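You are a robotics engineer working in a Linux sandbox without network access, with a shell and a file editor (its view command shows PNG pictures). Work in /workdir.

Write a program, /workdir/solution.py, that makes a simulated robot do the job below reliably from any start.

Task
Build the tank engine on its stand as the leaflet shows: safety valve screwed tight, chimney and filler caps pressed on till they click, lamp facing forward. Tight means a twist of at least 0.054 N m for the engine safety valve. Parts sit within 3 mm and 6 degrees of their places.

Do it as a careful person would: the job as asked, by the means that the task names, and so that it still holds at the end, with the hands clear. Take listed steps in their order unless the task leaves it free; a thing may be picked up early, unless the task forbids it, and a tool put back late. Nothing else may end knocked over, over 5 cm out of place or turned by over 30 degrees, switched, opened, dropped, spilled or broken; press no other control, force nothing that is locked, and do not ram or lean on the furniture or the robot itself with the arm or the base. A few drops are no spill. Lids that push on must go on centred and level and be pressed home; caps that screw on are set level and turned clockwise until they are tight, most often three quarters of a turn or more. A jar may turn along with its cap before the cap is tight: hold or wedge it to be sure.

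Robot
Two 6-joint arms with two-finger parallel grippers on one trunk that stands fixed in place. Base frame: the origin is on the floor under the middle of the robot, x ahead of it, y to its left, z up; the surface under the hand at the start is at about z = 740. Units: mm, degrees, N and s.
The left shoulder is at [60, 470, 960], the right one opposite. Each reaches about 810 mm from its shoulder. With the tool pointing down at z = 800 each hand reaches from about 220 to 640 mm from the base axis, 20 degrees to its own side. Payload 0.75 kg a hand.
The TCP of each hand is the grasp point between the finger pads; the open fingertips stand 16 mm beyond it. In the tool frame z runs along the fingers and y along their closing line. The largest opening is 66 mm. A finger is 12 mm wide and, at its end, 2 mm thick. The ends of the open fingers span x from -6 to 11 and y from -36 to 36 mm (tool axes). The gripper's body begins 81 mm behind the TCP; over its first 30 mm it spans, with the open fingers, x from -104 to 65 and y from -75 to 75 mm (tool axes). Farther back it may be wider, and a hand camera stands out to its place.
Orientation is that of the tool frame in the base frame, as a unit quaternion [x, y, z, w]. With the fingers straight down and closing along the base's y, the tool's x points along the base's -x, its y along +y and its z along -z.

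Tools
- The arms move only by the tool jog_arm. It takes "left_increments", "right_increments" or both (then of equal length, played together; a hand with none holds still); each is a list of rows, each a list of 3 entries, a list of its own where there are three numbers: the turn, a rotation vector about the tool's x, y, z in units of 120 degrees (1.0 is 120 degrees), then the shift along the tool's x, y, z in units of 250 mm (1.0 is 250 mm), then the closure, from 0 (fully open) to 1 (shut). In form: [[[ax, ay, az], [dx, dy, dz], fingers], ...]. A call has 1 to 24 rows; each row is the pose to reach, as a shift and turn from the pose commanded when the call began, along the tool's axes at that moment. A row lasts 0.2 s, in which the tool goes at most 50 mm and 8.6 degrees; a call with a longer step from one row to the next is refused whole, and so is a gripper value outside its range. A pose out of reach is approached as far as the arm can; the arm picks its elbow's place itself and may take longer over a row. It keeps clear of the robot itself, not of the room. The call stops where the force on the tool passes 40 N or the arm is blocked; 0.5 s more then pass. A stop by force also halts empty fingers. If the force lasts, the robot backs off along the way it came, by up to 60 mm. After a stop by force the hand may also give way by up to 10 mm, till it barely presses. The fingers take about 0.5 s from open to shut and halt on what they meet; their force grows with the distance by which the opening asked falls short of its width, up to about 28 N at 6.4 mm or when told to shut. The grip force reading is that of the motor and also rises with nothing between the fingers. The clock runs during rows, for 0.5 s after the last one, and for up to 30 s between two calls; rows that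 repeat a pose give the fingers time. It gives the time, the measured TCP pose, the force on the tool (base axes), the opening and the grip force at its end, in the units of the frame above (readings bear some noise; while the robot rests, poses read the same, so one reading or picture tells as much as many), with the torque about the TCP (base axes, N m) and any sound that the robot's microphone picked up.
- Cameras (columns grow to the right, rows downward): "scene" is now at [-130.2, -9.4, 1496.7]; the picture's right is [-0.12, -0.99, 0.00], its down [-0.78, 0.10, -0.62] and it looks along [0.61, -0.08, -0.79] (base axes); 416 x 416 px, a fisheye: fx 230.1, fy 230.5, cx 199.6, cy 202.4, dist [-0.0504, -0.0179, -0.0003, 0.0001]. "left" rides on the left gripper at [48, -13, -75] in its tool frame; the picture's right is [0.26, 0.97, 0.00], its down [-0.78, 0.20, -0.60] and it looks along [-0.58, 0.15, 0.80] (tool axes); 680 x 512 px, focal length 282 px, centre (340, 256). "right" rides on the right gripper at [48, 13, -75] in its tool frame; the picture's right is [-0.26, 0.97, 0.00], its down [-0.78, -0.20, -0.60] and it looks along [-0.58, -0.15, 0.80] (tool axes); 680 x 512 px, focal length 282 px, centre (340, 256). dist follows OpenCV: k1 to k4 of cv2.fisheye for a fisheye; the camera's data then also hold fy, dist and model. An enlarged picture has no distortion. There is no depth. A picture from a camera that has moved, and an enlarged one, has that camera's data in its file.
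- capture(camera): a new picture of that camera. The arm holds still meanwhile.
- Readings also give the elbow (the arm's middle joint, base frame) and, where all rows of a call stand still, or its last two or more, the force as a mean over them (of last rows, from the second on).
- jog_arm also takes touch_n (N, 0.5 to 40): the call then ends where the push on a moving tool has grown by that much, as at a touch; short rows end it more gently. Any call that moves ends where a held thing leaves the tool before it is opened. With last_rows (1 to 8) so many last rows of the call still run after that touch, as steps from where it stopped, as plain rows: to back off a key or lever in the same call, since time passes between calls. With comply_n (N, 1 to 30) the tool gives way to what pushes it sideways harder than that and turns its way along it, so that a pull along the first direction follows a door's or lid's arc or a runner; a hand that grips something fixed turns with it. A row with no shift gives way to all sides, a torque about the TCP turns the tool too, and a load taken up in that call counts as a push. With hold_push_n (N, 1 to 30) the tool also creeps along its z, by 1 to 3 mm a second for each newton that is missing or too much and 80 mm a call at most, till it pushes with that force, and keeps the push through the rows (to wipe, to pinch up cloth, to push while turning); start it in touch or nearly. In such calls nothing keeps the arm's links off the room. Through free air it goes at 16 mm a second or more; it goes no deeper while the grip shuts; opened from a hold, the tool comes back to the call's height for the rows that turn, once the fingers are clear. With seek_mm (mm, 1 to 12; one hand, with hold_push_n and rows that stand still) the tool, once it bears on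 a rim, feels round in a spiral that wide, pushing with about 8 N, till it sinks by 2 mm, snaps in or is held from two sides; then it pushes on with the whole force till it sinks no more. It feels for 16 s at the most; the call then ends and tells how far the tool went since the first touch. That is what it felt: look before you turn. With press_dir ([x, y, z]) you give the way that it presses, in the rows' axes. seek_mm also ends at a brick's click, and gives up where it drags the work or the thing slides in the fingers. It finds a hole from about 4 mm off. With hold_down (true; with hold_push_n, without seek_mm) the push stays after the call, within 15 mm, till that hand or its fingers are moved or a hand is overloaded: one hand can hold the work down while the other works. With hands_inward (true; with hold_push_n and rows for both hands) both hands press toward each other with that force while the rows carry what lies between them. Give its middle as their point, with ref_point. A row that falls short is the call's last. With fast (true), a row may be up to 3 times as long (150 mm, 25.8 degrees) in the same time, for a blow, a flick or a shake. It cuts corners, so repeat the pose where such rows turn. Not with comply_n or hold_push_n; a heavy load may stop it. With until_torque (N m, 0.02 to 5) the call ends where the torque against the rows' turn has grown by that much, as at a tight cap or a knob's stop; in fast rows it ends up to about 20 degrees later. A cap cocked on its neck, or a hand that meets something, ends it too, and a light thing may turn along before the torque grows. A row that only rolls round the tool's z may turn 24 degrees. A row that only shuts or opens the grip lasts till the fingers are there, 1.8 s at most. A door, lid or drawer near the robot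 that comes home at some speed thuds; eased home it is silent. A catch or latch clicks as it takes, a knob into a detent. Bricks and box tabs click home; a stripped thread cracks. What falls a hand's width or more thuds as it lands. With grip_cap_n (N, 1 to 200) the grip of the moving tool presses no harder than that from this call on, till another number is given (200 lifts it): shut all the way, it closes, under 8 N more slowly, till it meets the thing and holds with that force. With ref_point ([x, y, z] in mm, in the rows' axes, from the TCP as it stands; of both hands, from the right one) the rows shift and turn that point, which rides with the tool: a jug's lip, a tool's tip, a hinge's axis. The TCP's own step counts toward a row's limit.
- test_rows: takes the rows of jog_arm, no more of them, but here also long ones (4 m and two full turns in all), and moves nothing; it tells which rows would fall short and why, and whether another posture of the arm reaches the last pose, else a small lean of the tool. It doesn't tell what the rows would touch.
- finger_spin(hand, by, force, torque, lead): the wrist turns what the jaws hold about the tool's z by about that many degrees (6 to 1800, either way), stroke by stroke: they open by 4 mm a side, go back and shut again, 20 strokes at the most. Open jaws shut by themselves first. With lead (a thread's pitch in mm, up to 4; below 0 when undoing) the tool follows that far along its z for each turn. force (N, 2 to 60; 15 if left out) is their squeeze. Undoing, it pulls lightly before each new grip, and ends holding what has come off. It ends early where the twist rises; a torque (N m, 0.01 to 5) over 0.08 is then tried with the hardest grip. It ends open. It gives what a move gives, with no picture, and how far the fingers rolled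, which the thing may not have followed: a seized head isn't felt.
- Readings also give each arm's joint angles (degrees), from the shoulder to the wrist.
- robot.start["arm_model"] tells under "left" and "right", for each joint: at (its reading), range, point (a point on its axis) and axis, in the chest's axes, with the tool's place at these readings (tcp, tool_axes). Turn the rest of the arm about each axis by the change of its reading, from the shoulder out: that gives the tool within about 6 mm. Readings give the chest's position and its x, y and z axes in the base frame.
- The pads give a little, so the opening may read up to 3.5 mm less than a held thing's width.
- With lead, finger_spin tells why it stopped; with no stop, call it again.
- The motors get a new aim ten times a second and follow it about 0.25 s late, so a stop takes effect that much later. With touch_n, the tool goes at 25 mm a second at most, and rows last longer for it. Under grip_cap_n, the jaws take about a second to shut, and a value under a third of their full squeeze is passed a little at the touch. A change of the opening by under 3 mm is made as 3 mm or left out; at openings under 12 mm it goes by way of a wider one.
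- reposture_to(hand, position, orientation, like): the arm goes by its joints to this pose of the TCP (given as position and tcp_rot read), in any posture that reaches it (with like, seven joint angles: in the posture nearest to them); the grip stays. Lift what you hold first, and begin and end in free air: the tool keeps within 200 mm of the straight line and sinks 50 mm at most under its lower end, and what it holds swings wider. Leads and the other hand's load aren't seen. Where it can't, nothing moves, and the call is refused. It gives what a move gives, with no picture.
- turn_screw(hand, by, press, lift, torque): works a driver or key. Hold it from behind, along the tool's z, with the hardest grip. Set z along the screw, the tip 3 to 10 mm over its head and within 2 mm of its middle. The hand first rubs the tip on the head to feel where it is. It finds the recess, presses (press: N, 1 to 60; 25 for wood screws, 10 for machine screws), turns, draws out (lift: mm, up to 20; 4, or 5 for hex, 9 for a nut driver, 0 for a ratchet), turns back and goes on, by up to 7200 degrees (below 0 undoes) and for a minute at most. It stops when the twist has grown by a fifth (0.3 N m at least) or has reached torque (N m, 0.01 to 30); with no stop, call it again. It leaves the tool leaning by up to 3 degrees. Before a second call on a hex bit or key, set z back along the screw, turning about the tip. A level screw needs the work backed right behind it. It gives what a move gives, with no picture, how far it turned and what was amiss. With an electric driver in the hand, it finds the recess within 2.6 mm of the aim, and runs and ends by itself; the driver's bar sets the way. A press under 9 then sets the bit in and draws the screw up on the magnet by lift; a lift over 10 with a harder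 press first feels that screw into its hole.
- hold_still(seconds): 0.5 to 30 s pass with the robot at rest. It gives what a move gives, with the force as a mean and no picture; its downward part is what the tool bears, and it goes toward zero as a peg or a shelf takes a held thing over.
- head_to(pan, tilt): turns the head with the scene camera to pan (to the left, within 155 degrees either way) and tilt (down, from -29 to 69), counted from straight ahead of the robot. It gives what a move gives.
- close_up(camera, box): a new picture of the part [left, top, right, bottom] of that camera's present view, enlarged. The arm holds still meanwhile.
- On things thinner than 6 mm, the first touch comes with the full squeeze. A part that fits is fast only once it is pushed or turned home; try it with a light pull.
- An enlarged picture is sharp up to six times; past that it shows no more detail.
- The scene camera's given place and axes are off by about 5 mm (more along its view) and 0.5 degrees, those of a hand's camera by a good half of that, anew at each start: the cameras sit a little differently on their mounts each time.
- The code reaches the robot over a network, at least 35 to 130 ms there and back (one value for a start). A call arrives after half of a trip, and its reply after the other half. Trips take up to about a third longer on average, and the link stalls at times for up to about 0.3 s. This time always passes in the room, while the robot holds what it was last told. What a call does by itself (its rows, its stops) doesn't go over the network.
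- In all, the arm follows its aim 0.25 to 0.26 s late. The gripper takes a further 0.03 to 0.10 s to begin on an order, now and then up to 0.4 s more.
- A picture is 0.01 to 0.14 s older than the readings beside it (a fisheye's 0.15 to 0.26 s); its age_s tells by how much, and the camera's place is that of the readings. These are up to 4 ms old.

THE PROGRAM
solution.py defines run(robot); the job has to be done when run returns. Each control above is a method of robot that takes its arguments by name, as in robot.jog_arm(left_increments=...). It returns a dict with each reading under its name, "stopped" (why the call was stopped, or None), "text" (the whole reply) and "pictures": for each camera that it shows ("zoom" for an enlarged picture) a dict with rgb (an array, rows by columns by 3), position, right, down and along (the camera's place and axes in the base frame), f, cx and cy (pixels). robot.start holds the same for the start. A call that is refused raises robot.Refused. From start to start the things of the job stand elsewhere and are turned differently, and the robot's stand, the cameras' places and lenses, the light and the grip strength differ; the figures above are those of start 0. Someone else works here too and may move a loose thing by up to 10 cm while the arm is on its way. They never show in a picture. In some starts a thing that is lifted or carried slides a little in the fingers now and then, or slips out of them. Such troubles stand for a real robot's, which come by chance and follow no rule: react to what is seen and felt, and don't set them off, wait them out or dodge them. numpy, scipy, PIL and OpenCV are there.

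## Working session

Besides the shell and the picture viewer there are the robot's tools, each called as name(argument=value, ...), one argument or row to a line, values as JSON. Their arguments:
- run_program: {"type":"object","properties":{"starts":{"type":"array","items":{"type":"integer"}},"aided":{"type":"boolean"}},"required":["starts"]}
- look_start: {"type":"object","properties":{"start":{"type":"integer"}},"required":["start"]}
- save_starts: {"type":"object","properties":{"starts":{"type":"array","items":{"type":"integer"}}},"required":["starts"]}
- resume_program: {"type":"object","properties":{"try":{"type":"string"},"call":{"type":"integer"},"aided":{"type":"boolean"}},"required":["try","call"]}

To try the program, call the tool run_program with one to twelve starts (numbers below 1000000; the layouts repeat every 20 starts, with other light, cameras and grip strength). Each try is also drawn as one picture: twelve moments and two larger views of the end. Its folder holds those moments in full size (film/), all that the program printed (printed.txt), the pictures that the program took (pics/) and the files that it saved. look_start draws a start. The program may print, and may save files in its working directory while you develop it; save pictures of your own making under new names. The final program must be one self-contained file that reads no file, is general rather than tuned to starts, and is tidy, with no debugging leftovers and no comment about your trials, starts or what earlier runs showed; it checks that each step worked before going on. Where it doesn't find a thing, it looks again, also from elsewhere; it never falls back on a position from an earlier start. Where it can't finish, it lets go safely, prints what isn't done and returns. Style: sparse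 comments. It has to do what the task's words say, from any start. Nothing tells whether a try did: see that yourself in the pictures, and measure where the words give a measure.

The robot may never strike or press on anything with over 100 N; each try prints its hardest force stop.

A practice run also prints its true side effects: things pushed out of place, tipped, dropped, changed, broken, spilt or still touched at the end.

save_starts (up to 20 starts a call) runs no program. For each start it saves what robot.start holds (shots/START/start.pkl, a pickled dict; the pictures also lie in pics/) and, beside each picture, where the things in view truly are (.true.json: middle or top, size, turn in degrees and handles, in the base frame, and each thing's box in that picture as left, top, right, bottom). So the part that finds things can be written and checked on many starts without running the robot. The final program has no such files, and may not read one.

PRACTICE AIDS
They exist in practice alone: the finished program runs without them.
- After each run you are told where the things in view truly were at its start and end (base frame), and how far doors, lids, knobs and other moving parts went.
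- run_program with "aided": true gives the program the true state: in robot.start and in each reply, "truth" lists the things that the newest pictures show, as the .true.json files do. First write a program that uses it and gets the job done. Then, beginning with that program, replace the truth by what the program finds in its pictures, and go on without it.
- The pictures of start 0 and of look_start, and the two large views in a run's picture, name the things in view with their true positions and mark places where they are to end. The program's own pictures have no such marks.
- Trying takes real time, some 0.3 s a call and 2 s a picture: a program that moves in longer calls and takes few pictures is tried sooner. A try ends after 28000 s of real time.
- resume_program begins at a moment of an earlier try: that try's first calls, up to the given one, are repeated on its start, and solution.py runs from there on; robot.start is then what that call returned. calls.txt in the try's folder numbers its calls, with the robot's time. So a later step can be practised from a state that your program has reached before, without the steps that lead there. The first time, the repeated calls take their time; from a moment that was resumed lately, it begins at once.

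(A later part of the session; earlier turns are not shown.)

```bash
cd /workdir && wc -l src/*.py && cat src/a_base.py src/b_shape.py
```

```text
   144 src/a_base.py
   153 src/b_shape.py
   199 src/c_models.py
   306 src/d_vision.py
   327 src/e_search.py
   269 src/f_arm.py
   378 src/g_scene.py
   288 src/h_plan.py
   415 src/i_build.py
  2479 total
"""Builds the model tank engine on its stand, in the order of its leaflet."""
import re
from collections import namedtuple
from contextlib import suppress
from functools import cache

import cv2
import numpy as np
from scipy.linalg import block_diag
from scipy.spatial import ConvexHull
from scipy.spatial.transform import Rotation

HANDS = ("left", "right")
UP = np.array([0.0, 0.0, 1.0])
RANDOM = np.random.default_rng(1)


# ---------------------------------------------------------------- frames

def rot(vector):
    """Rotation matrix (or a stack of them) of a rotation vector in degrees."""
    vector = np.array(vector, float)
    return Rotation.from_rotvec(vector.reshape(-1, 3), degrees=True).as_matrix().reshape(vector.shape + (3,))


def rotvec(matrix):
    return Rotation.from_matrix(matrix).as_rotvec(degrees=True)


def about(axis, degrees):
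    k, i, j = np.roll([0, 1, 2], -"xyz".index(axis))
    R, cos, sin = np.zeros(np.shape(degrees) + (3, 3)), np.cos(np.radians(degrees)), np.sin(np.radians(degrees))
    R[..., k, k], R[..., i, i], R[..., j, j], R[..., j, i], R[..., i, j] = 1, cos, cos, sin, -sin
    return R


def frame(R=np.eye(3), p=(0, 0, 0)):
    R, p = np.asarray(R, float), np.asarray(p, float)
    T = np.zeros(np.broadcast_shapes(R.shape[:-2], p.shape[:-1]) + (4, 4))
    T[..., :3, :3], T[..., :3, 3], T[..., 3, 3] = R, p, 1
    return T


def shift(x, y=None, z=None):
    return frame(p=x if y is None else (x, y, z))


def inv(T):
    R = np.swapaxes(T[..., :3, :3], -1, -2)
    return frame(R, -(R @ T[..., :3, 3:])[..., 0])


def apply(T, points):
    return np.asarray(points, float) @ T[:3, :3].T + T[:3, 3]


def unit(v):
    return v / np.maximum(norm(v), 1e-12)[..., None]


def norm(v):
    return np.sqrt(np.sum(np.square(v), -1))


def angle(a, b):
    return np.degrees(np.arccos(np.clip(np.sum(unit(a) * unit(b), -1), -1, 1)))


def swing(a, b):
    """The smallest rotation that takes direction a to b."""
    axis = np.cross(a, b)
    if norm(axis) < 1e-9:
        axis = np.cross(a, np.eye(3)[np.argmin(np.abs(a))])
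    return rot(unit(axis) * angle(a, b))


def turned(T, R, point):
    return frame(R, point - R @ point) @ T


def heading(T):
    return np.degrees(np.arctan2(T[1, 0], T[0, 0]))


# ---------------------------------------------------------------- arm kinematics

SHOULDER = {"left": np.array([60, 470, 960.1]), "right": np.array([60, -470, 960.1])}
MIRROR = {"left": np.array([-1, 1, 1, -1, 1, -1]), "right": np.ones(6)}
ELBOW_OFFSET, LINK, WRIST = 59.5, 300.0, 199.7
UPPER_ARM = np.hypot(ELBOW_OFFSET, LINK)
BEND = np.degrees(np.arctan2(ELBOW_OFFSET, LINK))
Q_LOW = np.array([-120, -60, 26, -150, 14, -170])
Q_HIGH = np.array([120, 69, 155, 150, 121, 170])
DOWN = np.diag([-1.0, 1.0, -1.0])


def chain(hand, q):
    """Tool pose, joint axes and points on them."""
    q = np.asarray(q, float)
    R = np.broadcast_to(np.eye(3), q.shape[:-1] + (3, 3))
    p = np.broadcast_to(SHOULDER[hand], q.shape[:-1] + (3,))
    links = {1: (ELBOW_OFFSET, 0, LINK), 2: (0, 0, LINK), 5: (0, 0, WRIST)}
    axes, points = [], []
    for j, axis in enumerate("zyyzyz"):
        axes.append(R[..., "xyz".index(axis)])
        points.append(p)
        R = R @ about(axis, q[..., j])
        p = p + R @ np.array(links.get(j, (0, 0, 0)), float)
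    return frame(R, p), np.stack(axes, -2), np.stack(points, -2)


def forward(hand, q):
    return chain(hand, q)[0]


def jacobian(hand, q, point=(0, 0, 0)):
    """Shift (mm) of a point of the tool, and its turn (degrees), for a degree of each joint."""
    T, axes, points = chain(hand, q)
    return np.vstack([np.radians(np.cross(axes, apply(T, point) - points)).T, axes.T])


def joints_for(hand, T):
    """Joint angles for a tool pose, elbow up; out of reach the elbow is straight."""
    w = T[..., :3, 3] - WRIST * T[..., :3, 2] - SHOULDER[hand]
    q1 = np.degrees(np.arctan2(w[..., 1], w[..., 0]))
    bend = np.arccos(np.clip((np.sum(w * w, -1) - UPPER_ARM ** 2 - LINK ** 2) / (2 * UPPER_ARM * LINK), -1, 1))
    lean = np.arctan2(np.hypot(w[..., 0], w[..., 1]), w[..., 2])
    q2 = np.degrees(lean - np.arctan2(LINK * np.sin(bend), UPPER_ARM + LINK * np.cos(bend))) - BEND
    q3 = np.degrees(bend) + BEND
    M = np.swapaxes(about("z", q1) @ about("y", q2 + q3), -1, -2) @ T[..., :3, :3]
    q4 = np.arctan2(M[..., 1, 2], M[..., 0, 2])
    q5 = np.arccos(np.clip(M[..., 2, 2], -1, 1))
    q6 = np.arctan2(M[..., 2, 1], -M[..., 2, 0])
    return np.stack([q1, q2, q3, np.degrees(q4), np.degrees(q5), np.degrees(q6)], -1)


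def joint_room(q):
    """Degrees to the nearest end of the comfortable joint range."""
    return np.minimum(q - Q_LOW, Q_HIGH - q).min(-1)


def camera_mount(hand):
    side = 1 if hand == "right" else -1
    return frame(about("z", 15 * side) @ about("y", -36.65) @ about("z", 90), (48.2, 13.0 * side, -74.6 - 0.5 * side))
from a_base import *


# ---------------------------------------------------------------- shapes made of convex pieces

def box(x0, x1, y0, y1, z0, z1):
    return np.array([(x, y, z) for x in (x0, x1) for y in (y0, y1) for z in (z0, z1)], float)


def lathe(profile, at=(0, 0, 0), axis="z", sides=28):
    """Corners of a body of revolution; the profile lists (radius, place along the axis)."""
    a = 2 * np.pi * np.arange(sides) / sides
    grow = 1 + (np.pi / sides) ** 2 / 6 if sides > 8 else 1
    p = np.array([(grow * r * np.cos(t), grow * r * np.sin(t), h) for r, h in profile for t in (a if r else [0])])
    return np.roll(p, {"z": 0, "x": 1, "y": 2}[axis], 1) + at


def prism(outline, lo, hi, axis="y"):
    """Corners of an outline drawn out along an axis."""
    return np.array([np.insert(np.array(p, float), "xyz".index(axis), h) for p in outline for h in (lo, hi)])


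class Shape:
    """A union of convex pieces, each given by its corners and its paint."""

    def __init__(self, pieces, bevel=0.0):
        self.corners = np.vstack([corners for corners, _ in pieces])
        self.paints, self.bevel = np.array([paint for _, paint in pieces]), bevel
        self.planes, self.balls, self.triangles = [], [], []
        self.bounds = np.float32([(corners.min(0), corners.max(0)) for corners, _ in pieces])
        ends, sides, owner, first = [], [], [], 0
        for k, (corners, _) in enumerate(pieces):
            hull = ConvexHull(corners)
            normals = hull.equations[:, :3]
            self.planes.append(np.unique(hull.equations.round(5) + 0.0, axis=0))
            middle = (corners.min(0) + corners.max(0)) / 2
            self.balls.append(np.r_[middle, norm(corners - middle).max()])
            self.triangles.append((corners[hull.simplices], normals))
            for c in range(3):
                other = hull.neighbors[:, c]
                keep = (other > np.arange(len(other))) & (np.sum(normals * normals[other], 1) < 0.99999)
                ends.append(np.delete(hull.simplices[keep], c, 1) + first)
                sides.append(np.stack([normals[keep], normals[other[keep]]], 1))
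                owner.append(np.full(keep.sum(), k))
            first += len(corners)
        self.balls, self.first_corner = np.array(self.balls), np.cumsum([0] + [len(corners) for corners, _ in pieces[:-1]])
        faces = [len(planes) for planes in self.planes]
        self.first_face = np.cumsum(faces) - faces
        self.face_paints, self.face_normals = np.repeat(self.paints, faces), np.vstack(self.planes)[:, :3]
        self.low, self.high = self.corners.min(0), self.corners.max(0)
        self.middle = (self.low + self.high) / 2
        self.radius = norm(self.corners - self.middle).max()
        ends, sides, owner = np.vstack(ends), np.vstack(sides), np.concatenate(owner)
        count = np.ceil(norm(self.corners[ends[:, 0]] - self.corners[ends[:, 1]]) / 12).astype(int)
        edge = np.repeat(np.arange(len(ends)), count)
        nth = np.arange(len(edge)) - np.repeat(np.cumsum(count) - count, count)
        self.ends, self.sides, self.owner = ends[edge], sides[edge], owner[edge]
        self.span = np.stack([nth, nth + 1], 1) / count[edge, None]
        self.sharp = np.sum(self.sides[:, 0] * self.sides[:, 1], 1) < 0.6
        a, b = self.corners[self.ends[:, 0]], self.corners[self.ends[:, 1]]
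        self.segments = a[:, None] + (b - a)[:, None] * self.span[:, :, None]
        self.inset = -bevel * self.sides.sum(1) * (self.sharp & (norm(b - a) > 6))[:, None]
        self._skins = {}

    def depth(self, points, within=1e3):
        """Distance of points from the shape, below 0 inside; never too large."""
        out, points = np.full(len(points), float(within)), np.vstack([points.T, np.ones(len(points))], dtype=np.float32)
        for planes, (low, high) in zip(self.planes, self.bounds):
            near = np.flatnonzero(np.all((points[:3] > low[:, None] - within) & (points[:3] < high[:, None] + within), 0))
            if len(near):
                out[near] = np.minimum(out[near], (np.float32(planes) @ points[:, near]).max(0))
        return out

    def cast(self, eye, points):
        """How far along the rays from eye to points (1 at the point) the shape is met, and the face met."""
        rays = points - eye
        hit, face = np.full(len(points), np.inf), np.full(len(points), -1)
        to = self.balls[:, :3] - eye
        along = to @ unit(rays).T
        near = np.sum(to * to, 1)[:, None] - np.maximum(along, 0) ** 2 < self.balls[:, 3:] ** 2
        for k in np.flatnonzero(near.any(1)):
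            i = np.flatnonzero(near[k])
            planes = self.planes[k]
            gap = planes[:, :3] @ eye + planes[:, 3]
            closing = -(planes[:, :3] / np.abs(gap + 1e-9)[:, None]) @ rays[i].T
            front = np.flatnonzero(gap > 0)
            if len(front):
                last = closing[front].argmin(0)
                rate = closing[front[last], np.arange(len(i))]
                good = (rate > np.maximum(-closing[gap <= 0].min(0), 1 / hit[i]))
                hit[i[good]], face[i[good]] = 1 / rate[good], self.first_face[k] + front[last[good]]
        return hit, face

    def skin(self, count):
        """About so many even points of the outside, with their normals, pieces and the area of each."""
        if count not in self._skins:
            corners = np.vstack([t for t, _ in self.triangles])
            normals = np.vstack([n for _, n in self.triangles])
            piece = np.concatenate([np.full(len(n), k) for k, (_, n) in enumerate(self.triangles)])
            area = np.cumsum(norm(np.cross(corners[:, 1] - corners[:, 0], corners[:, 2] - corners[:, 0])) / 2)
            k = np.arange(count) + 0.5
            i = np.searchsorted(area, k / count * area[-1])
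            u = (k[:, None] * [0.7548777, 0.5698403]) % 1
            u = np.where(u.sum(1, keepdims=True) > 1, 1 - u, u)
            p = corners[i, 0] + np.einsum("nk,nkj->nj", u, corners[i, 1:] - corners[i, :1])
            out = self.depth(p + 0.05 * normals[i], 1) > 0
            self._skins[count] = p[out], normals[i][out], piece[i][out], area[-1] / count
        return self._skins[count]


class Body:
    """Anything with a pose: a part, a tool or a camera. It rides on its carrier, if it has one."""

    def __init__(self, kind, shape, local, carrier=None):
        self.kind, self.shape, self.local, self.carrier = kind, shape, local, carrier
        self.rivals, self.sights = [], []

    @property
    def T(self):
        return self.carrier.T @ self.local if self.carrier else self.local

    @T.setter
    def T(self, T):
        self.local = inv(self.carrier.T) @ T if self.carrier else T

    @property
    def middle(self):
        return apply(self.T, self.shape.middle) if self.shape else self.T[:3, 3]

    def at(self, T):
        return Body(self.kind, self.shape, T)

    def rides_on(self, other):
        return self is other or (self.carrier is not None and self.carrier.rides_on(other))


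def first_hit(eye, points, bodies):
    """How far along the rays from eye to points a body is met, and its paint there."""
    hit, paint = np.full(len(points), np.inf), np.full(len(points), -1)
    rays = unit(points - eye)
    for body in bodies:
        to = body.middle - eye
        i = np.flatnonzero(to @ to - np.maximum(rays @ to, 0) ** 2 < body.shape.radius ** 2)
        if len(i):
            back = inv(body.T)
            t, face = body.shape.cast(apply(back, eye), apply(back, points[i]))
            nearer = t < hit[i]
            hit[i[nearer]], paint[i[nearer]] = t[nearer], body.shape.face_paints[face[nearer]]
    return hit, paint


def in_sight(eye, points, bodies, slack=0.4):
    return first_hit(eye, points, bodies)[0] > 1 - slack / norm(points - eye)
```

```bash
cd /workdir && cat src/f_arm.py
```

```text
from e_search import *


# ---------------------------------------------------------------- an arm: what it reads, where it truly is, how to move it

OPEN, RUN = 66.0, 14
# Spreads of what makes the readings untrue: the shoulder's pose, the joints' zeros, the tool's mount and a local rest.
ERRORS = np.r_[[7] * 3, [0.6] * 3, 0.7, 1, 1, 2.5, 2.5, 2.5, [1.5] * 3, [0.5] * 3, [0.35] * 3, [0.1] * 3]
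SAG, PLAY = np.array([0, 0.15, 0.09, 0, 0, 0]), np.array([0.14, 0.6, 0.4, 0.12, 0.22, 0.15])
PLAY_UNDER_LOAD = np.array([0, 0.06, 0, 0, 0, 0])
NEGLIGIBLE, RUN_UP = np.array([0.04, 0.06, 0.08, 0.15, 0.12, 0.2]), np.array([0.35, 0.5, 0.5, 0.4, 0.4, 0.5])
STIFFNESS = np.array([240, 240, 240, 120, 120, 120])
ELBOW_PACE = (20, 35, 50, 65), (0.8, 2, 5, 20)


class Setback(Exception):
    """A step that didn't work out and may be tried again."""


def six(v):
    return frame(rot(v[..., 3:]), v[..., :3])


def offsets(hand, q, side, payload):
    """How far the joints' commands have to run ahead: by their sag and, on the side that they move to, their friction."""
    T, axes, points = chain(hand, q)

    def torques(mass, at, last=5):
        return 9.81e-3 * mass * np.sum(axes * np.cross(at[..., None, :] - points, UP), -1) * (np.arange(6) <= last)

    own = (torques(1.2, points[..., 1:3, :].mean(-2), 1) + torques(1, points[..., 2:4, :].mean(-2), 2)
           + torques(1, points[..., 3, :] + 80 * T[..., :3, 2]))
    return SAG * own + np.degrees(torques(payload, T[..., :3, 3]) / STIFFNESS) + side * (PLAY + PLAY_UNDER_LOAD * np.abs(own))


def between(a, b, count):
    return a + np.multiply.outer(np.arange(1, count + 1) / count, b - a)


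def straight(A, B, count):
    change = between(np.zeros(6), np.r_[B[:3, 3] - A[:3, 3], rotvec(B[:3, :3] @ A[:3, :3].T)], count)
    return frame(rot(change[:, 3:]) @ A[:3, :3], A[:3, 3] + change[:, :3])


def pose_of(picture):
    axes = np.array([picture[name] for name in ("right", "down", "along")]).T
    return frame(Rotation.from_matrix(axes).as_matrix(), picture["position"])


def view_of(picture, camera, screens=()):
    return View(picture["rgb"], picture["f"], (picture["cx"], picture["cy"]), camera, screens)


class Arm:
    """Poses are true ones, in the frame of the bench as seen; joint angles are as read."""

    def __init__(self, robot, hand):
        self.robot, self.hand = robot, hand
        self.tool = Body("palm", SHAPES["palm"], np.eye(4))
        self.camera, self.camera_fits = Camera(camera_mount(hand), self.tool), []
        self.fingers = [Body("finger", SHAPES[name], np.eye(4), self.tool) for name in ("finger", "other finger")]
        self.errors, self.spread = np.zeros(len(ERRORS)), np.diag(ERRORS ** 2)
        self.opening, self.clicked = OPEN, False
        self.load = self.q = self.picture = None
        self.read(robot.start)
        self.command, self.intent, self.side, self.trim = forward(hand, self.q), self.q, np.ones(6), np.zeros(6)
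        self.in_step = False

    def read(self, reply):
        hand = self.hand
        q = np.array(reply[hand + "_joint angles"])[[0, 1, 3, 4, 5, 6]] * MIRROR[hand]
        T, J, weights = forward(hand, q), jacobian(hand, q), np.array([1.5, 1.5, 1.5, 0.3, 0.3, 0.3])
        rest = np.r_[reply[hand + "_position"] - T[:3, 3],
                     rotvec(Rotation.from_quat(reply[hand + "_tcp_rot"]).as_matrix() @ T[:3, :3].T)]
        q += np.linalg.solve(np.eye(6) + J.T * weights @ J, J.T * weights @ rest)
        if self.q is not None:
            kept = np.r_[np.ones(18), np.full(6, np.exp(-norm(q - self.q) / 25))]
            self.errors *= kept
            self.spread = self.spread * np.outer(kept, kept) + np.diag((1 - kept ** 2) * ERRORS ** 2)
        self.reply, self.q, self.width = reply, q, reply[hand + "_width"]
        self.clicked |= bool(re.search("heard.*(snap|click)", reply.get("text", "")))
        self.tool.T = self.pose(q)
        for finger, side in zip(self.fingers, SIDES):
            finger.local = shift(0, side * self.width / 2, 0)

    def call(self, control, **arguments):
        try:
            self.read(getattr(self.robot, control)(**arguments))
        except self.robot.Refused as refusal:
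            raise Setback(f"the {self.hand} arm refused: {refusal}") from None

    def ends(self, errors):
        base = shift(SHOULDER[self.hand]) @ six(errors[..., :6]) @ shift(-SHOULDER[self.hand])
        return base, six(errors[..., 12:18] + errors[..., 18:])

    def pose(self, q, errors=None):
        errors = self.errors if errors is None else errors
        base, mount = self.ends(errors)
        return base @ forward(self.hand, q + errors[..., 6:12]) @ mount

    def joints(self, T):
        base, mount = self.ends(self.errors)
        return joints_for(self.hand, inv(base) @ T @ inv(mount)) - self.errors[6:12]

    def sensitivity(self):
        here = self.tool.at(self.pose(self.q))
        return np.array([offset(self.tool.at(T), here.T) for T in self.pose(self.q, self.errors + np.eye(24) / 100)]).T * 100

    def doubt(self):
        H = self.sensitivity()
        return H @ self.spread @ H.T

    def learn(self, spread):
        """Takes the tool's pose, as just fitted to a picture with that covariance, into the errors."""
        H, seen = self.sensitivity(), self.tool.at(self.tool.T)
        before = H @ self.spread @ H.T
        gain = self.spread @ H.T @ np.linalg.inv(before)
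        for _ in range(2):
            self.errors += gain @ offset(seen, self.pose(self.q))
        self.spread -= gain @ (before - spread) @ gain.T
        self.tool.T = self.pose(self.q)

    def within_reach(self, T, reach=603):
        """Poses drawn in, level, as far as the wrist needs."""
        base, mount = self.ends(self.errors)
        wrist = (inv(base) @ T @ inv(mount) @ [0, 0, -WRIST, 1])[..., :3] - SHOULDER[self.hand]
        excess = norm(wrist[..., :2]) - np.sqrt(np.maximum(reach ** 2 - wrist[..., 2] ** 2, 0))
        return frame(p=-unit(wrist * [1, 1, 0]) * np.maximum(excess, 0)[..., None]) @ T

    def jog(self, poses, **options):
        """Commands poses, a row each; more rows where the elbow is nearly straight, as its friction reads as a force there."""
        poses = np.vstack([self.command[None], poses])
        elbow = joints_for(self.hand, poses)[:, 2]
        counts = np.abs(np.diff(elbow)) // np.interp(np.minimum(elbow[:-1], elbow[1:]), *ELBOW_PACE) + 1
        poses = np.vstack([straight(A, B, int(count)) for A, B, count in zip(poses, poses[1:], counts)])
        for chunk in np.array_split(poses, -(-len(poses) // 24)):
            rows = [[(rotvec(D[:3, :3]) / 120).tolist(), (D[:3, 3] / 250).tolist(), 1 - self.opening / OPEN]
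                    for D in inv(self.command) @ chunk]
            self.call("jog_arm", **{self.hand + "_increments": rows}, **options)
            self.command = chunk[-1]
            if self.reply["stopped"] or "out of reach" in self.reply["text"]:
                self.command, self.intent, self.in_step = forward(self.hand, self.q), self.q, False
                raise Setback(f"the {self.hand} arm stopped: {self.reply['stopped'] or 'out of reach'}")

    @property
    def payload(self):
        return WEIGHTS.get(self.load.kind, 0.02) if self.load else 0

    def follow(self, path, pace=45.0):
        """Runs along a fine path of joint angles at so many mm a row."""
        held, side = [self.intent], [self.side]
        for q in path:
            side.append(np.where((q - held[-1]) * side[-1] < -NEGLIGIBLE, -side[-1], side[-1]))
            held.append(np.where((q - held[-1]) * side[-1] > 0, q, held[-1]))
        held, side = np.array(held), np.array(side)
        self.trim *= np.exp(-(norm(held[-1] - held[0]) / 30) ** 2)
        aims = held + self.trim + offsets(self.hand, held, side, self.payload)
        aims[0] = joints_for(self.hand, self.command)
        steps = forward(self.hand, aims)
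        steps = inv(steps[:-1]) @ steps[1:]
        travel = norm(np.diff(forward(self.hand, held)[:, :3, 3], axis=0))
        rows = np.max([norm(steps[:, :3, 3]) / 44, norm(rotvec(steps[:, :3, :3])) / 7.8, travel / pace], 0)
        rows = np.r_[0, np.cumsum(rows + 1e-6)]
        marks = np.r_[between(0, max(rows[-1] - max(0.3, min(4.5 / pace, 0.7)), 0.5 * rows[-1]), int(rows[-1]) + 1), rows[-1], rows[-1]]
        self.intent, self.side = held[-1], side[-1]
        self.jog(forward(self.hand, np.stack([np.interp(marks, rows, column) for column in aims.T], 1)))

    def line(self, *poses):
        """The joint path of straight moves through poses."""
        path, last = [], self.pose(self.intent)
        for T in poses:
            count = int(max(norm(T[:3, 3] - last[:3, 3]), norm(rotvec(T[:3, :3] @ last[:3, :3].T))) / 1.5) + 3
            path.append(self.joints(self.within_reach(straight(last, T, count))))
            last = T
        return np.vstack(path)

    def move(self, *poses, **options):
        self.follow(self.line(*poses), **options)

    def slide(self, step, pace=4.0):
        """Shifts the command without turning it; small turns come in jumps."""
        count = int(np.clip(round(norm(step) / pace), 1, 20))
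        self.jog(frame(p=np.vstack([between(np.zeros(3), step, count), step])) @ self.command)
        self.intent = self.q

    def short_of(self, T, point):
        return apply(T, point) - apply(self.tool.T, point)

    def creep(self, T, point, way):
        """Goes on along a way, in short steps, till a point of the tool is where a pose has it or bears on something.

        Returns what is left of the way. It steers only a little, as a joint that had to turn back would stick."""
        left, stalled = self.short_of(T, point) @ way, 0
        for _ in range(14):
            if left < 0.9 or stalled > 7:
                break
            along, aside = min(left, 5.5), self.short_of(T, point) - left * way
            self.slide(along * way + unit(aside) * min(norm(aside), 0.12 * along))
            gained = left - self.short_of(T, point) @ way
            left, stalled = left - gained, stalled + max(along - gained, 2) if gained < 0.5 * along else 0
        return left

    def settle(self, T, way, points, tolerance):
        """Comes to a pose with each joint turning as it will further along a way; then again, trimmed by what it missed,
        till points of the tool lie within a tolerance across that way."""
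        q = self.joints(T)
        onward = q - self.joints(self.within_reach(shift(-RUN * way) @ T))
        start = q - np.where(np.abs(onward) > 0.08, np.sign(onward), self.side) * np.maximum(np.abs(onward), RUN_UP)
        for attempt in range(4):
            self.follow(between(self.intent, start, 12), pace=15)
            self.follow(between(start, q, 12), pace=7)
            miss = self.short_of(T, points)
            if miss.mean(0) @ way > 7:
                self.follow(between(q, start, 12), pace=15)
                raise Setback("something is in the hand's way")
            if attempt == 3 or norm(np.cross(miss, way)).max() < tolerance * (1 + attempt / 3):
                return
            self.trim += (0.6 if attempt else 0.85) * (q - self.q)

    def press(self, way, point):
        """Leans on what a point of the tool touches, harder and harder till it clicks; then eases off without rising."""
        J = np.degrees(jacobian(self.hand, self.q, point)[:3])
        give, before, force = J / STIFFNESS @ J.T @ way / 1000, self.tool.T, 0
        for step in (7, *[3] * 13):
            if self.clicked or norm(self.reply[self.hand + "_force"]) > 35 or self.short_of(before, point)[2] > 9:
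                break
            self.slide(step * give)
            force += step
        if force:
            self.slide((2 - force) * give - UP * max(self.short_of(before, point)[2], 0))

    def grip(self, opening, **options):
        self.opening = float(np.clip(opening, 0, OPEN))
        self.jog(np.array([self.command] * 2), **options)

    def get_in_step(self):
        """Commands the present posture anew, in free air, after which the commanded pose is known."""
        q = self.q + offsets(self.hand, self.q, 0, self.payload)
        self.command = forward(self.hand, q)
        self.call("reposture_to", hand=self.hand, position=self.command[:3, 3].tolist(),
                  orientation=Rotation.from_matrix(self.command[:3, :3]).as_quat().tolist(),
                  like=np.insert(q * MIRROR[self.hand], 2, 0).tolist())
        self.intent, self.trim, self.in_step = self.q, np.zeros(6), True

    def view(self):
        self.picture = self.robot.capture(camera=self.hand)["pictures"][self.hand]
        return view_of(self.picture, self.camera, self.fingers)

    def close_up(self, view, body, margin=12):
        """An enlarged view of a body in the last picture, or that picture where the body is large in it."""
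        uv = view.project(apply(body.T, hull_corners(body.shape)))
        size = max(1.25 * np.ptp(uv, axis=0).max() + 2 * margin, 100)
        if size > 330:
            return view
        corner = np.clip((uv.min(0) + uv.max(0) - size) / 2, 0, view.size - size)
        zoom = self.robot.close_up(camera=self.hand, box=np.r_[corner, corner + size].astype(int).tolist())["pictures"]["zoom"]
        camera = Camera(frame((inv(pose_of(self.picture)) @ pose_of(zoom))[:3, :3]), view.camera)
        camera.balance = view.camera.balance
        return view_of(zoom, camera, view.screens)

    def find_fingers(self, view):
        """Fits the camera's place on the tool to the fingers in a view of it."""
        camera, given = Camera(self.camera.local), camera_mount(self.hand)
        fit([View(view.levels[0], view.f, view.centre, camera)], [finger.at(finger.local) for finger in self.fingers],
            {camera: leeway(2.4, 0.3)}, (), (5, 2.5, 1.2, 0.8), homes={camera: given})
        self.camera_fits.append(offset(camera, given))
        camera.local = given
        nudge(camera, np.median(self.camera_fits, 0))
        self.camera.local = camera.local
```

```bash
cd /workdir && cat src/g_scene.py
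```

```text
from f_arm import *


# ---------------------------------------------------------------- room for the hand

def hand_skin():
    """Points of a shut hand, how far each goes with half the opening, and the radius that covers the gaps between them."""
    (tip, root), points, radii = SHAPES["finger"].corners[:16].reshape(2, 8, 3)[:, ::2], [], []
    for share in (0, 0.04, 0.09, 0.15, 0.22, 0.3, 0.39, 0.49, 0.6, 0.72, 0.85, 1):
        a, b, c, d = tip + share * (root - tip)
        points += [between(a, c, 4), between(c, d, 1 + int(3 * share)), between(d, b, 4), between(b, a, 1 + int(3 * share))]
        radii += [1.5 * share] * sum(map(len, points[-4:]))
    knuckle = SHAPES["finger"].skin(120)[0]
    points = np.vstack(points + [knuckle[knuckle[:, 2] < -42]])
    radii = np.r_[radii, np.full(len(points) - len(radii), 4)]
    body, normals = SHAPES["palm"].skin(420)[:2]
    body = np.vstack([body[normals[:, 2] > -0.5], SHAPES["palm"].corners])
    return (np.vstack([points, points * [1, -1, 1], body]), np.repeat([1, -1, 0], [len(points), len(points), len(body)]),
            np.r_[radii, radii, np.full(len(body), 5)])


HAND_POINTS, HAND_SIDES, HAND_RADII = hand_skin()


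def hand_points(T, opening):
    """For each tool pose and opening, the points of the hand."""
    R = T[:, :3, :3]
    apart = (R[:, :, 1] * np.reshape(opening, (-1, 1)) / 2)[:, None] * HAND_SIDES[:, None]
    return HAND_POINTS @ np.swapaxes(R, 1, 2) + apart + T[:, None, :3, 3]


def gaps(points, radii, bodies, within=16.0):
    """For each set of balls, how far it stays from the bodies."""
    points, least, reach = np.ascontiguousarray(np.moveaxis(points, -1, 0), np.float32), np.full(len(points), within), within + 5
    low, high = points.min(2).T, points.max(2).T
    for body in sorted(bodies, key=lambda body: norm(body.middle - points[:, :, 0].sum(1) / max(len(least), 1))):
        corners = np.float32(apply(body.T, hull_corners(body.shape)))
        a, b = corners.min(0) - reach, corners.max(0) + reach
        near = np.flatnonzero(np.all((low < b) & (high > a), 1) & (least > -3))
        x, y, z = points[:, near]
        sets, nth = np.nonzero((z < b[2]) & (x > a[0]) & (x < b[0]) & (y > a[1]) & (y < b[1]))
        depth = body.shape.depth(apply(inv(body.T), points[:, near[sets], nth].T), reach)
        np.minimum.at(least, near[sets], depth - (0 if body.kind in ("table", "board") else radii[nth]))
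    return least


def hand_gaps(T, opening, bodies, within=16.0):
    opening = np.broadcast_to(opening, len(T))
    return np.concatenate([np.zeros(0)] + [gaps(hand_points(T[i:i + 200], opening[i:i + 200]), HAND_RADII, bodies, within)
                                           for i in range(0, len(T), 200)])


def part_points(shape, T):
    points = np.vstack([shape.skin(500)[0], hull_corners(shape)[::1 + len(hull_corners(shape)) // 60]])
    return points @ np.swapaxes(T[:, :3, :3], 1, 2) + T[:, None, :3, 3]


def part_gaps(shape, T, bodies, within=16.0):
    points = part_points(shape, T)
    return gaps(points, np.zeros(points.shape[1]), bodies, within)


# ---------------------------------------------------------------- what is where

SURE, LIKELY = 0.7, 0.56
PAD = np.array([2.8, 0, 12.5])


def edge_support(views, seen, others):
    """The share of some bodies' edges that the pictures bear out."""
    lines = outlines(views, seen, others, 1.2, 200)
    return sum(line.borne_out(1.5) for line in lines) / (sum(line.spacing.sum() for line in lines) + 1e-9)


def doubtful(part):
    return part.carrier is None and len(part.sights) < (3 if part.rivals else 1)


class Scene:
    """The things on the table and the arms among them.

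    A loose part has the sights along which a hand has seen it, and rivals: other poses that it may have, in its own
    frame, each with the evidence that it lacks."""

    def __init__(self, robot):
        self.robot, self.arms = robot, [Arm(robot, hand) for hand in HANDS]
        self.bench = self.table = self.leaflet = self.head = self.last_loss = None
        self.floors, self.loose, self.built = [], [], []

    def things(self, *but):
        """All that can hide something."""
        return [body for body in (self.bench, self.table, self.leaflet, *self.built, *self.loose) if body not in but]

    def obstacles(self, *but):
        held = [arm.load for arm in self.arms]
        return [body for body in (*self.floors, self.leaflet, *self.built, *self.loose) if body not in (*but, *held)]

    def missing(self):
        kinds = [part.kind for part in self.loose + self.built]
        return [kind for kind, count in KIT.items() for _ in range(count - kinds.count(kind))]

    def forget(self, part):
        self.loose.remove(part)
        self.last_loss = part.middle

    def over_engine(self, places):
        x, y, z = apply(inv(self.bench.T), places).T
        return (np.abs(x) < 130) & (np.abs(y) < 50) & (z > 40)

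    def grounds(self, part):
        """What a part lies on, where that is known."""
        return [] if self.built and self.over_engine(part.middle) else [self.bench, self.table]

    # ---- moving about

    def route(self, arm, goal):
        """A joint path to a pose: up, across at the lowest level that is free, and down."""
        obstacles, start = self.obstacles(), arm.pose(arm.intent)
        across = arm.pose(np.vstack([arm.intent, between(arm.intent, arm.joints(goal), 40)]))

        def room(T):
            gap = hand_gaps(T, max(arm.opening, arm.width), obstacles)
            return np.minimum(gap, part_gaps(arm.load.shape, T @ arm.load.local, obstacles)) if arm.load else gap

        lowest = hand_points(across, OPEN)[..., 2].min(1)
        if arm.load:
            lowest = np.minimum(lowest, part_points(arm.load.shape, across @ arm.load.local)[..., 2].min(1))
        needed = np.repeat(np.minimum([room(across[:1])[0], 13.5, room(across[-1:])[0]], [4, 13.5, 4]) - 1.5, [6, 21, 6])
        found = []
        for slant in (0, 1):
            for level in self.bench.T[2, 3] + np.array([25, 50, 80, 110, 150, 190, 230, 290]):
                ways = UP + slant * across[:, :3, 2] * [1, 1, 0] / np.minimum(across[:, 2:3, 2], -0.7)
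                raised = frame(p=np.maximum(level - lowest, 0)[:, None] * ways) @ across
                poses = np.vstack([straight(start, raised[0], 12), raised, straight(raised[-1], goal, 12)])
                reach = np.interp(np.arange(65), [0, 12, 52, 64], [603, 594, 594, 603])
                path = np.clip(arm.joints(arm.within_reach(poses, reach)), Q_LOW - 8, Q_HIGH + 4)
                found.append(((room(arm.pose(path[::2])) - needed).min(), path))
                if found[-1][0] > 0:
                    return path
        spare, path = max(found, key=lambda f: f[0])
        if spare < -3:
            raise Setback("there is no free way for the hand")
        return path

    def steady(self, arm):
        """Has an arm that was stopped rise clear and get in step again."""
        if not arm.in_step:
            if self.bench:
                arm.slide(arm.short_of(arm.within_reach(shift(0, 0, 45) @ arm.tool.T, 596), PAD), pace=10)
            arm.get_in_step()

    def park(self, arm):
        self.steady(arm)
        q = joints_for(arm.hand, frame(DOWN, SHOULDER[arm.hand] * [1, 1.15, 1] + [280, 0, 70]))
        if norm(q - arm.q) > 8:
            arm.follow(self.route(arm, arm.pose(q)) if self.bench else between(arm.intent, q, 40))

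    def travel(self, arm, goal):
        self.park(next(other for other in self.arms if other is not arm))
        self.steady(arm)
        arm.follow(self.route(arm, arm.within_reach(goal, 600)))

    def peer(self, aim, distance=140, toward=None, arms=None, count=4000):
        """Takes a hand, and returns it, to where its camera sees a body well: along a direction or else aslant and anew."""
        points = apply(aim.T, aim.shape.skin(40)[0]) if aim.shape else aim.middle[None]
        distance += 1.2 * aim.shape.radius if aim.shape else 0
        R = about("z", RANDOM.uniform(0, 360, count)) @ rot(RANDOM.normal(0, 21, (count, 3)) * [1, 1, 0]) @ DOWN
        away = RANDOM.uniform(1, 2.2, count)
        rays = unit(RANDOM.uniform([-0.3, -0.6, 1], [0.3, -0.3, 1], (count, 3))) * distance * away[:, None]
        found = []
        for arm in arms or self.arms:
            T = frame(R, aim.middle - np.einsum("nij,nj->ni", R, apply(arm.camera.local, rays)))
            q, eyes = arm.joints(T), (T @ arm.camera.local)[:, :3, 3]
            sights = aim.middle - eyes
            cost = np.abs(q - arm.q).max(1) / 60 + 2 * away + np.where(joint_room(q) > 6, 0, np.inf)
            cost += np.abs(angle(sights, -UP) - 38) / 12 if toward is None else angle(sights, toward) / 8
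            for seen in aim.sights[-3:]:
                cost += 5 * np.maximum(1 - angle(sights, seen) / 50, 0)
            best = np.argsort(cost)[:200]
            best = best[np.isfinite(cost[best]) & (hand_gaps(T[best], arm.opening, self.obstacles(), 25.0) > 20)]
            found += [(cost[i] - 6 * in_sight(eyes[i], points, self.things(aim), 5).mean(), arm, T[i]) for i in best[:30]]
        if not found:
            raise Setback(f"no hand gets a view of the {aim.kind}")
        _, arm, goal = min(found, key=lambda f: f[0])
        self.travel(arm, goal)
        return arm

    # ---- the head's camera

    def overview(self):
        """The whole table, joined from enlarged pictures, with the arms out of the way."""
        for arm in self.arms:
            self.park(arm)
        if self.head is None:
            self.robot.head_to(pan=0, tilt=50)
        picture = self.robot.capture(camera="scene")["pictures"]["scene"]
        given = Camera(pose_of(picture))
        area = np.stack(np.meshgrid(np.arange(230, 830, 20), np.arange(-690, 600, 20), [740, 830]), -1).reshape(-1, 3)
        flat = apply(inv(given.T), area)
        flat = flat[:, :2] / flat[:, 2:]
        slant = np.arctan(norm(flat))
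        bent = slant * np.polyval([*picture.get("dist", [])[::-1], 1], slant ** 2)
        pixels = unit(flat) * bent[:, None] * picture["f"] + [picture["cx"], picture["cy"]]
        tiles = []
        for cell in np.unique((pixels - pixels.min(0)) // 64, axis=0):
            corner = np.clip(pixels.min(0) + 64 * cell - 3, 0, np.array(picture["rgb"].shape[1::-1]) - 70).astype(int)
            zoom = self.robot.close_up(camera="scene", box=[*corner.tolist(), *(corner + 70).tolist()])["pictures"]["zoom"]
            tiles.append(view_of(zoom, Camera(pose_of(zoom))))
        view = mosaic(tiles, given, 1100, flat.min(0), flat.max(0))
        view.screens = [Body("shroud", SHAPES["shroud"], arm.tool.T) for arm in self.arms]
        view.camera = self.head = self.head or given
        return view

    def find_fixtures(self):
        for _ in range(3):
            self.head = None
            view = self.overview()
            self.bench = find_bench(view, 749)
            if self.bench:
                self.table = Body("table", SHAPES["table"], self.bench.T)
                self.floors = [self.table] + [Body(kind, SHAPES[kind], self.bench.T) for kind in ("board", "fixtures")]
                self.leaflet = find_leaflet(Canvas(view, [self.bench, self.table], 4), self.bench)
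                return view
        raise Setback("the stand isn't in sight")

    def search(self, canvas, kind, others, centre, reach):
        """The likeliest poses of a part within reach of a centre, on the table or on the engine."""
        def on_table(places):
            x, y, _ = apply(inv(self.bench.T), places).T
            return (norm(places - centre) < reach) & (np.abs(x) < 630) & (y < 250) & (y > -420)

        def on_engine(places):
            return (norm(places - centre) < reach) & self.over_engine(places)

        level = self.bench.T[2, 3]
        found = search(canvas, kind, others, [self.bench, self.table], level - 4, on_table)
        for height in (61, 90, 119) if len(self.built) > 2 else ():
            found += search(canvas, kind, others, [], level + height, on_engine, 2)
        return ranked(found)

    def find_parts(self, view, step, reach=np.inf):
        """Searches a picture for the parts whose places aren't known; returns those that it finds."""
        canvas, count = Canvas(view, self.things(), step), len(self.loose)
        for kind in self.missing():
            found = self.search(canvas, kind, self.things(), view.eye, reach)
            if found and found[0][0].match > LIKELY and found[0][0].total > 0:
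                part = found[0][1]
                poses = [other.T for _, other in found[1:4] if norm(other.middle - part.middle) < 25] + look_alikes(part)
                part.rivals = [(0, inv(part.T) @ T) for T in poses]
                self.loose.append(part)
                canvas.add(part)
        return self.loose[count:]

    # ---- the hands' cameras

    def look(self, arm, fingers=False):
        """A picture from a hand, whose true pose is then learnt from the bench and the engine in it."""
        view = arm.view()
        if fingers:
            arm.find_fingers(view)
        self.locate(arm, view)
        return view.frozen()

    def locate(self, arm, view):
        tool, spread = arm.tool, arm.doubt()
        blur = np.sqrt(np.trace(spread[:3, :3])) + 3 * np.sqrt(np.trace(spread[3:, 3:]))
        marks = [self.bench] + [part for part in self.built if part.shape.radius > 40]
        free = {tool: spread} | {part: leeway(0.3, 0.2) for part in marks if part.kind == "chassis"}
        start, others = {body: body.local for body in free}, self.things(*marks)
        if blur > 6:
            large, found = marks + [part for part in self.loose if part.shape.radius > 25], []
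            for attempt in range(10):
                tool.local = start[tool]
                nudge(tool, 0.8 * bool(attempt) * RANDOM.multivariate_normal(np.zeros(6), spread))
                fit([view], large, {tool: 4 * spread}, (), np.geomspace(1.5 * blur, 2.5, 4), 100, start)
                found.append((edge_support([view], large, []), tool.local))
                if found[-1][0] > 0.66:
                    break
            tool.local = max(found, key=lambda f: f[0])[1]
            spreads = fit([view], marks, free, others, (4, 2, 1.2), 400, start)
        else:
            spreads = fit([view], marks, free, others, (3 + 1.5 * blur, 2, 1.2), 400, start, guesses=400)
        if edge_support([view], marks, others) > 0.5:
            arm.learn(spreads[tool])
            balance_by_board(view, self.bench, self.things(self.bench))
        else:
            for body, local in start.items():
                body.local = local

    def calibrate(self, arm):
        """Learns an arm's errors from views of the bench, and its camera's place from its fingers in them."""
        side = np.sign(SHOULDER[arm.hand][1])
        middle = self.bench.T[:3, 3] + [-40, 0, 0]
        for opening, out, toward in ((50, 230, (1, -0.5, -1.6)), (28, 120, (0, -1, -1.3)), (12, 200, (0.5, 0.6, -1.6))):
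            arm.opening, spot = opening, shift(middle + [0, side * (out + max(0, -side * middle[1])), 0])
            with suppress(Setback):
                self.look(self.peer(Body("bench", None, spot), 240, np.multiply(toward, [1, side, 1]), [arm]), fingers=True)

    def confirm(self, arm, view, part):
        """Fits a loose part to a hand's view, weighing its rivals and, if it matches badly, all around; False if it's gone."""
        others, near = self.things(part), arm.close_up(view, part)

        def weigh(handicap, T):
            proof, body = polish(near, part.at(T), others, self.grounds(part.at(T)))
            return proof._replace(total=proof.total - handicap), body

        found = ranked([weigh(handicap, part.T @ D) for handicap, D in [(0, np.eye(4))] + part.rivals])
        if found[0][0].match < SURE:
            canvas = Canvas(view, others, 1 if part.shape.radius < 30 else 2)
            wider = self.search(canvas, part.kind, others, part.middle, 130 + part.shape.radius)
            if wider and wider[0][0].match > 0.5:
                fresh = wider[0][1]
                near = arm.close_up(view, fresh) if norm(fresh.middle - part.middle) > 6 else near
                found = ranked(found + [weigh(6, T) for T in [body.T for _, body in wider[:3]] + look_alikes(fresh)])
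        proof, best = found[0]
        stayed = alike(part.kind, best.T, part.T, 5, 10)
        if proof.match < (0.45 if stayed and part.sights else LIKELY):
            self.forget(part)
            return False
        part.T = nearest_twin(part.kind, best.T, part.T)
        part.sights = part.sights[0 if stayed else -1:] + [best.middle - view.eye]
        part.rivals = [(proof.total - other.total, inv(part.T) @ body.T) for other, body in found[1:4]
                       if proof.total - other.total < np.clip(0.15 * proof.total, 12, 40) and norm(body.middle - best.middle) < 25]
        return True

    def inspect(self, arm, aim):
        """Looks with a hand at its aim, at the other parts in doubt that show well, and for missing ones."""
        view = self.look(arm)
        for part in list(self.loose):
            sight = part.middle - view.eye
            telling = norm(sight) < 230 + 3 * part.shape.radius and all(angle(sight, seen) > 25 for seen in part.sights)
            if part is aim or doubtful(part) and telling and view.shows(part, self.things(part)) > 0.8:
                self.confirm(arm, view, part)
        for part in self.find_parts(view, 1, 450) if self.missing() else ():
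            self.confirm(arm, view, part)

    def survey(self, kinds):
        """Has a near look at each part in doubt, and at all the table while one of some kinds is missing."""
        spots = list(apply(self.bench.T, [(x * s, y, 0) for y, s in ((-130, 1), (110, -1)) for x in range(-480, 481, 240)]))
        if self.last_loss is not None:
            spots = sorted(spots + [self.last_loss] * 2, key=lambda spot: norm(spot - self.last_loss))
        spots, seen = [Body("table", None, shift(spot)) for spot in spots], []
        for _ in range(60):
            parts, wanting = [part for part in self.loose if doubtful(part)], set(kinds) & set(self.missing())
            if not parts and not (wanting and spots):
                break
            aim = max(parts, key=lambda part: part.middle[1]) if parts else spots.pop(0)
            try:
                aim.sights = aim.sights if parts else seen[-1:]
                arm = self.peer(aim, 140 if parts else 220)
                seen.append(aim.middle - arm.camera.middle)
                self.inspect(arm, aim)
            except Setback:
                aim.sights.append(-UP)
        if set(kinds) & set(self.missing()):
            self.find_parts(self.overview(), 2)

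    def look_at_load(self, arm):
        """Learns how the held part sits in the fingers; False if that is other than thought."""
        part, view = arm.load, self.look(arm)
        near, others, axes, start = arm.close_up(view, part), self.things(part), arm.tool.T[:3, :3], part.T
        fit([near], [part], {part: leeway([1, 0.5, 1], [1.5, 4, 1.5], axes)}, others, (3, 1.5, 1))
        proof = evidence([near], part, others)
        poses = [part.T @ D for _, D in part.rivals]
        if proof.match < SURE:
            pad = apply(arm.tool.T, PAD)
            poses += [shift(0, 0, -slide) @ turned(start, rot(turn * axes[:, 1]), pad)
                      for turn in (0, -12, 12, -28, 28) for slide in (0, 6)]
        needed = proof.total + np.clip(0.1 * proof.total, 10, 40)
        for other in [part.at(T) for T in poses]:
            fit([near], [other], {other: leeway([3, 0.7, 3], [2, 10, 2], axes)}, others, (7, 3.5, 2, 1), 150)
            proof = evidence([near], other, others)
            if proof.total > needed and proof.match > LIKELY:
                part.T, part.rivals, needed = other.T, [], proof.total
        if part.kind == "lamp":
            spin([near], part, others, 180, 20)
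            spin([near], part, others, 12, 2)
        return alike(part.kind, part.T, start, 3, 7)
```

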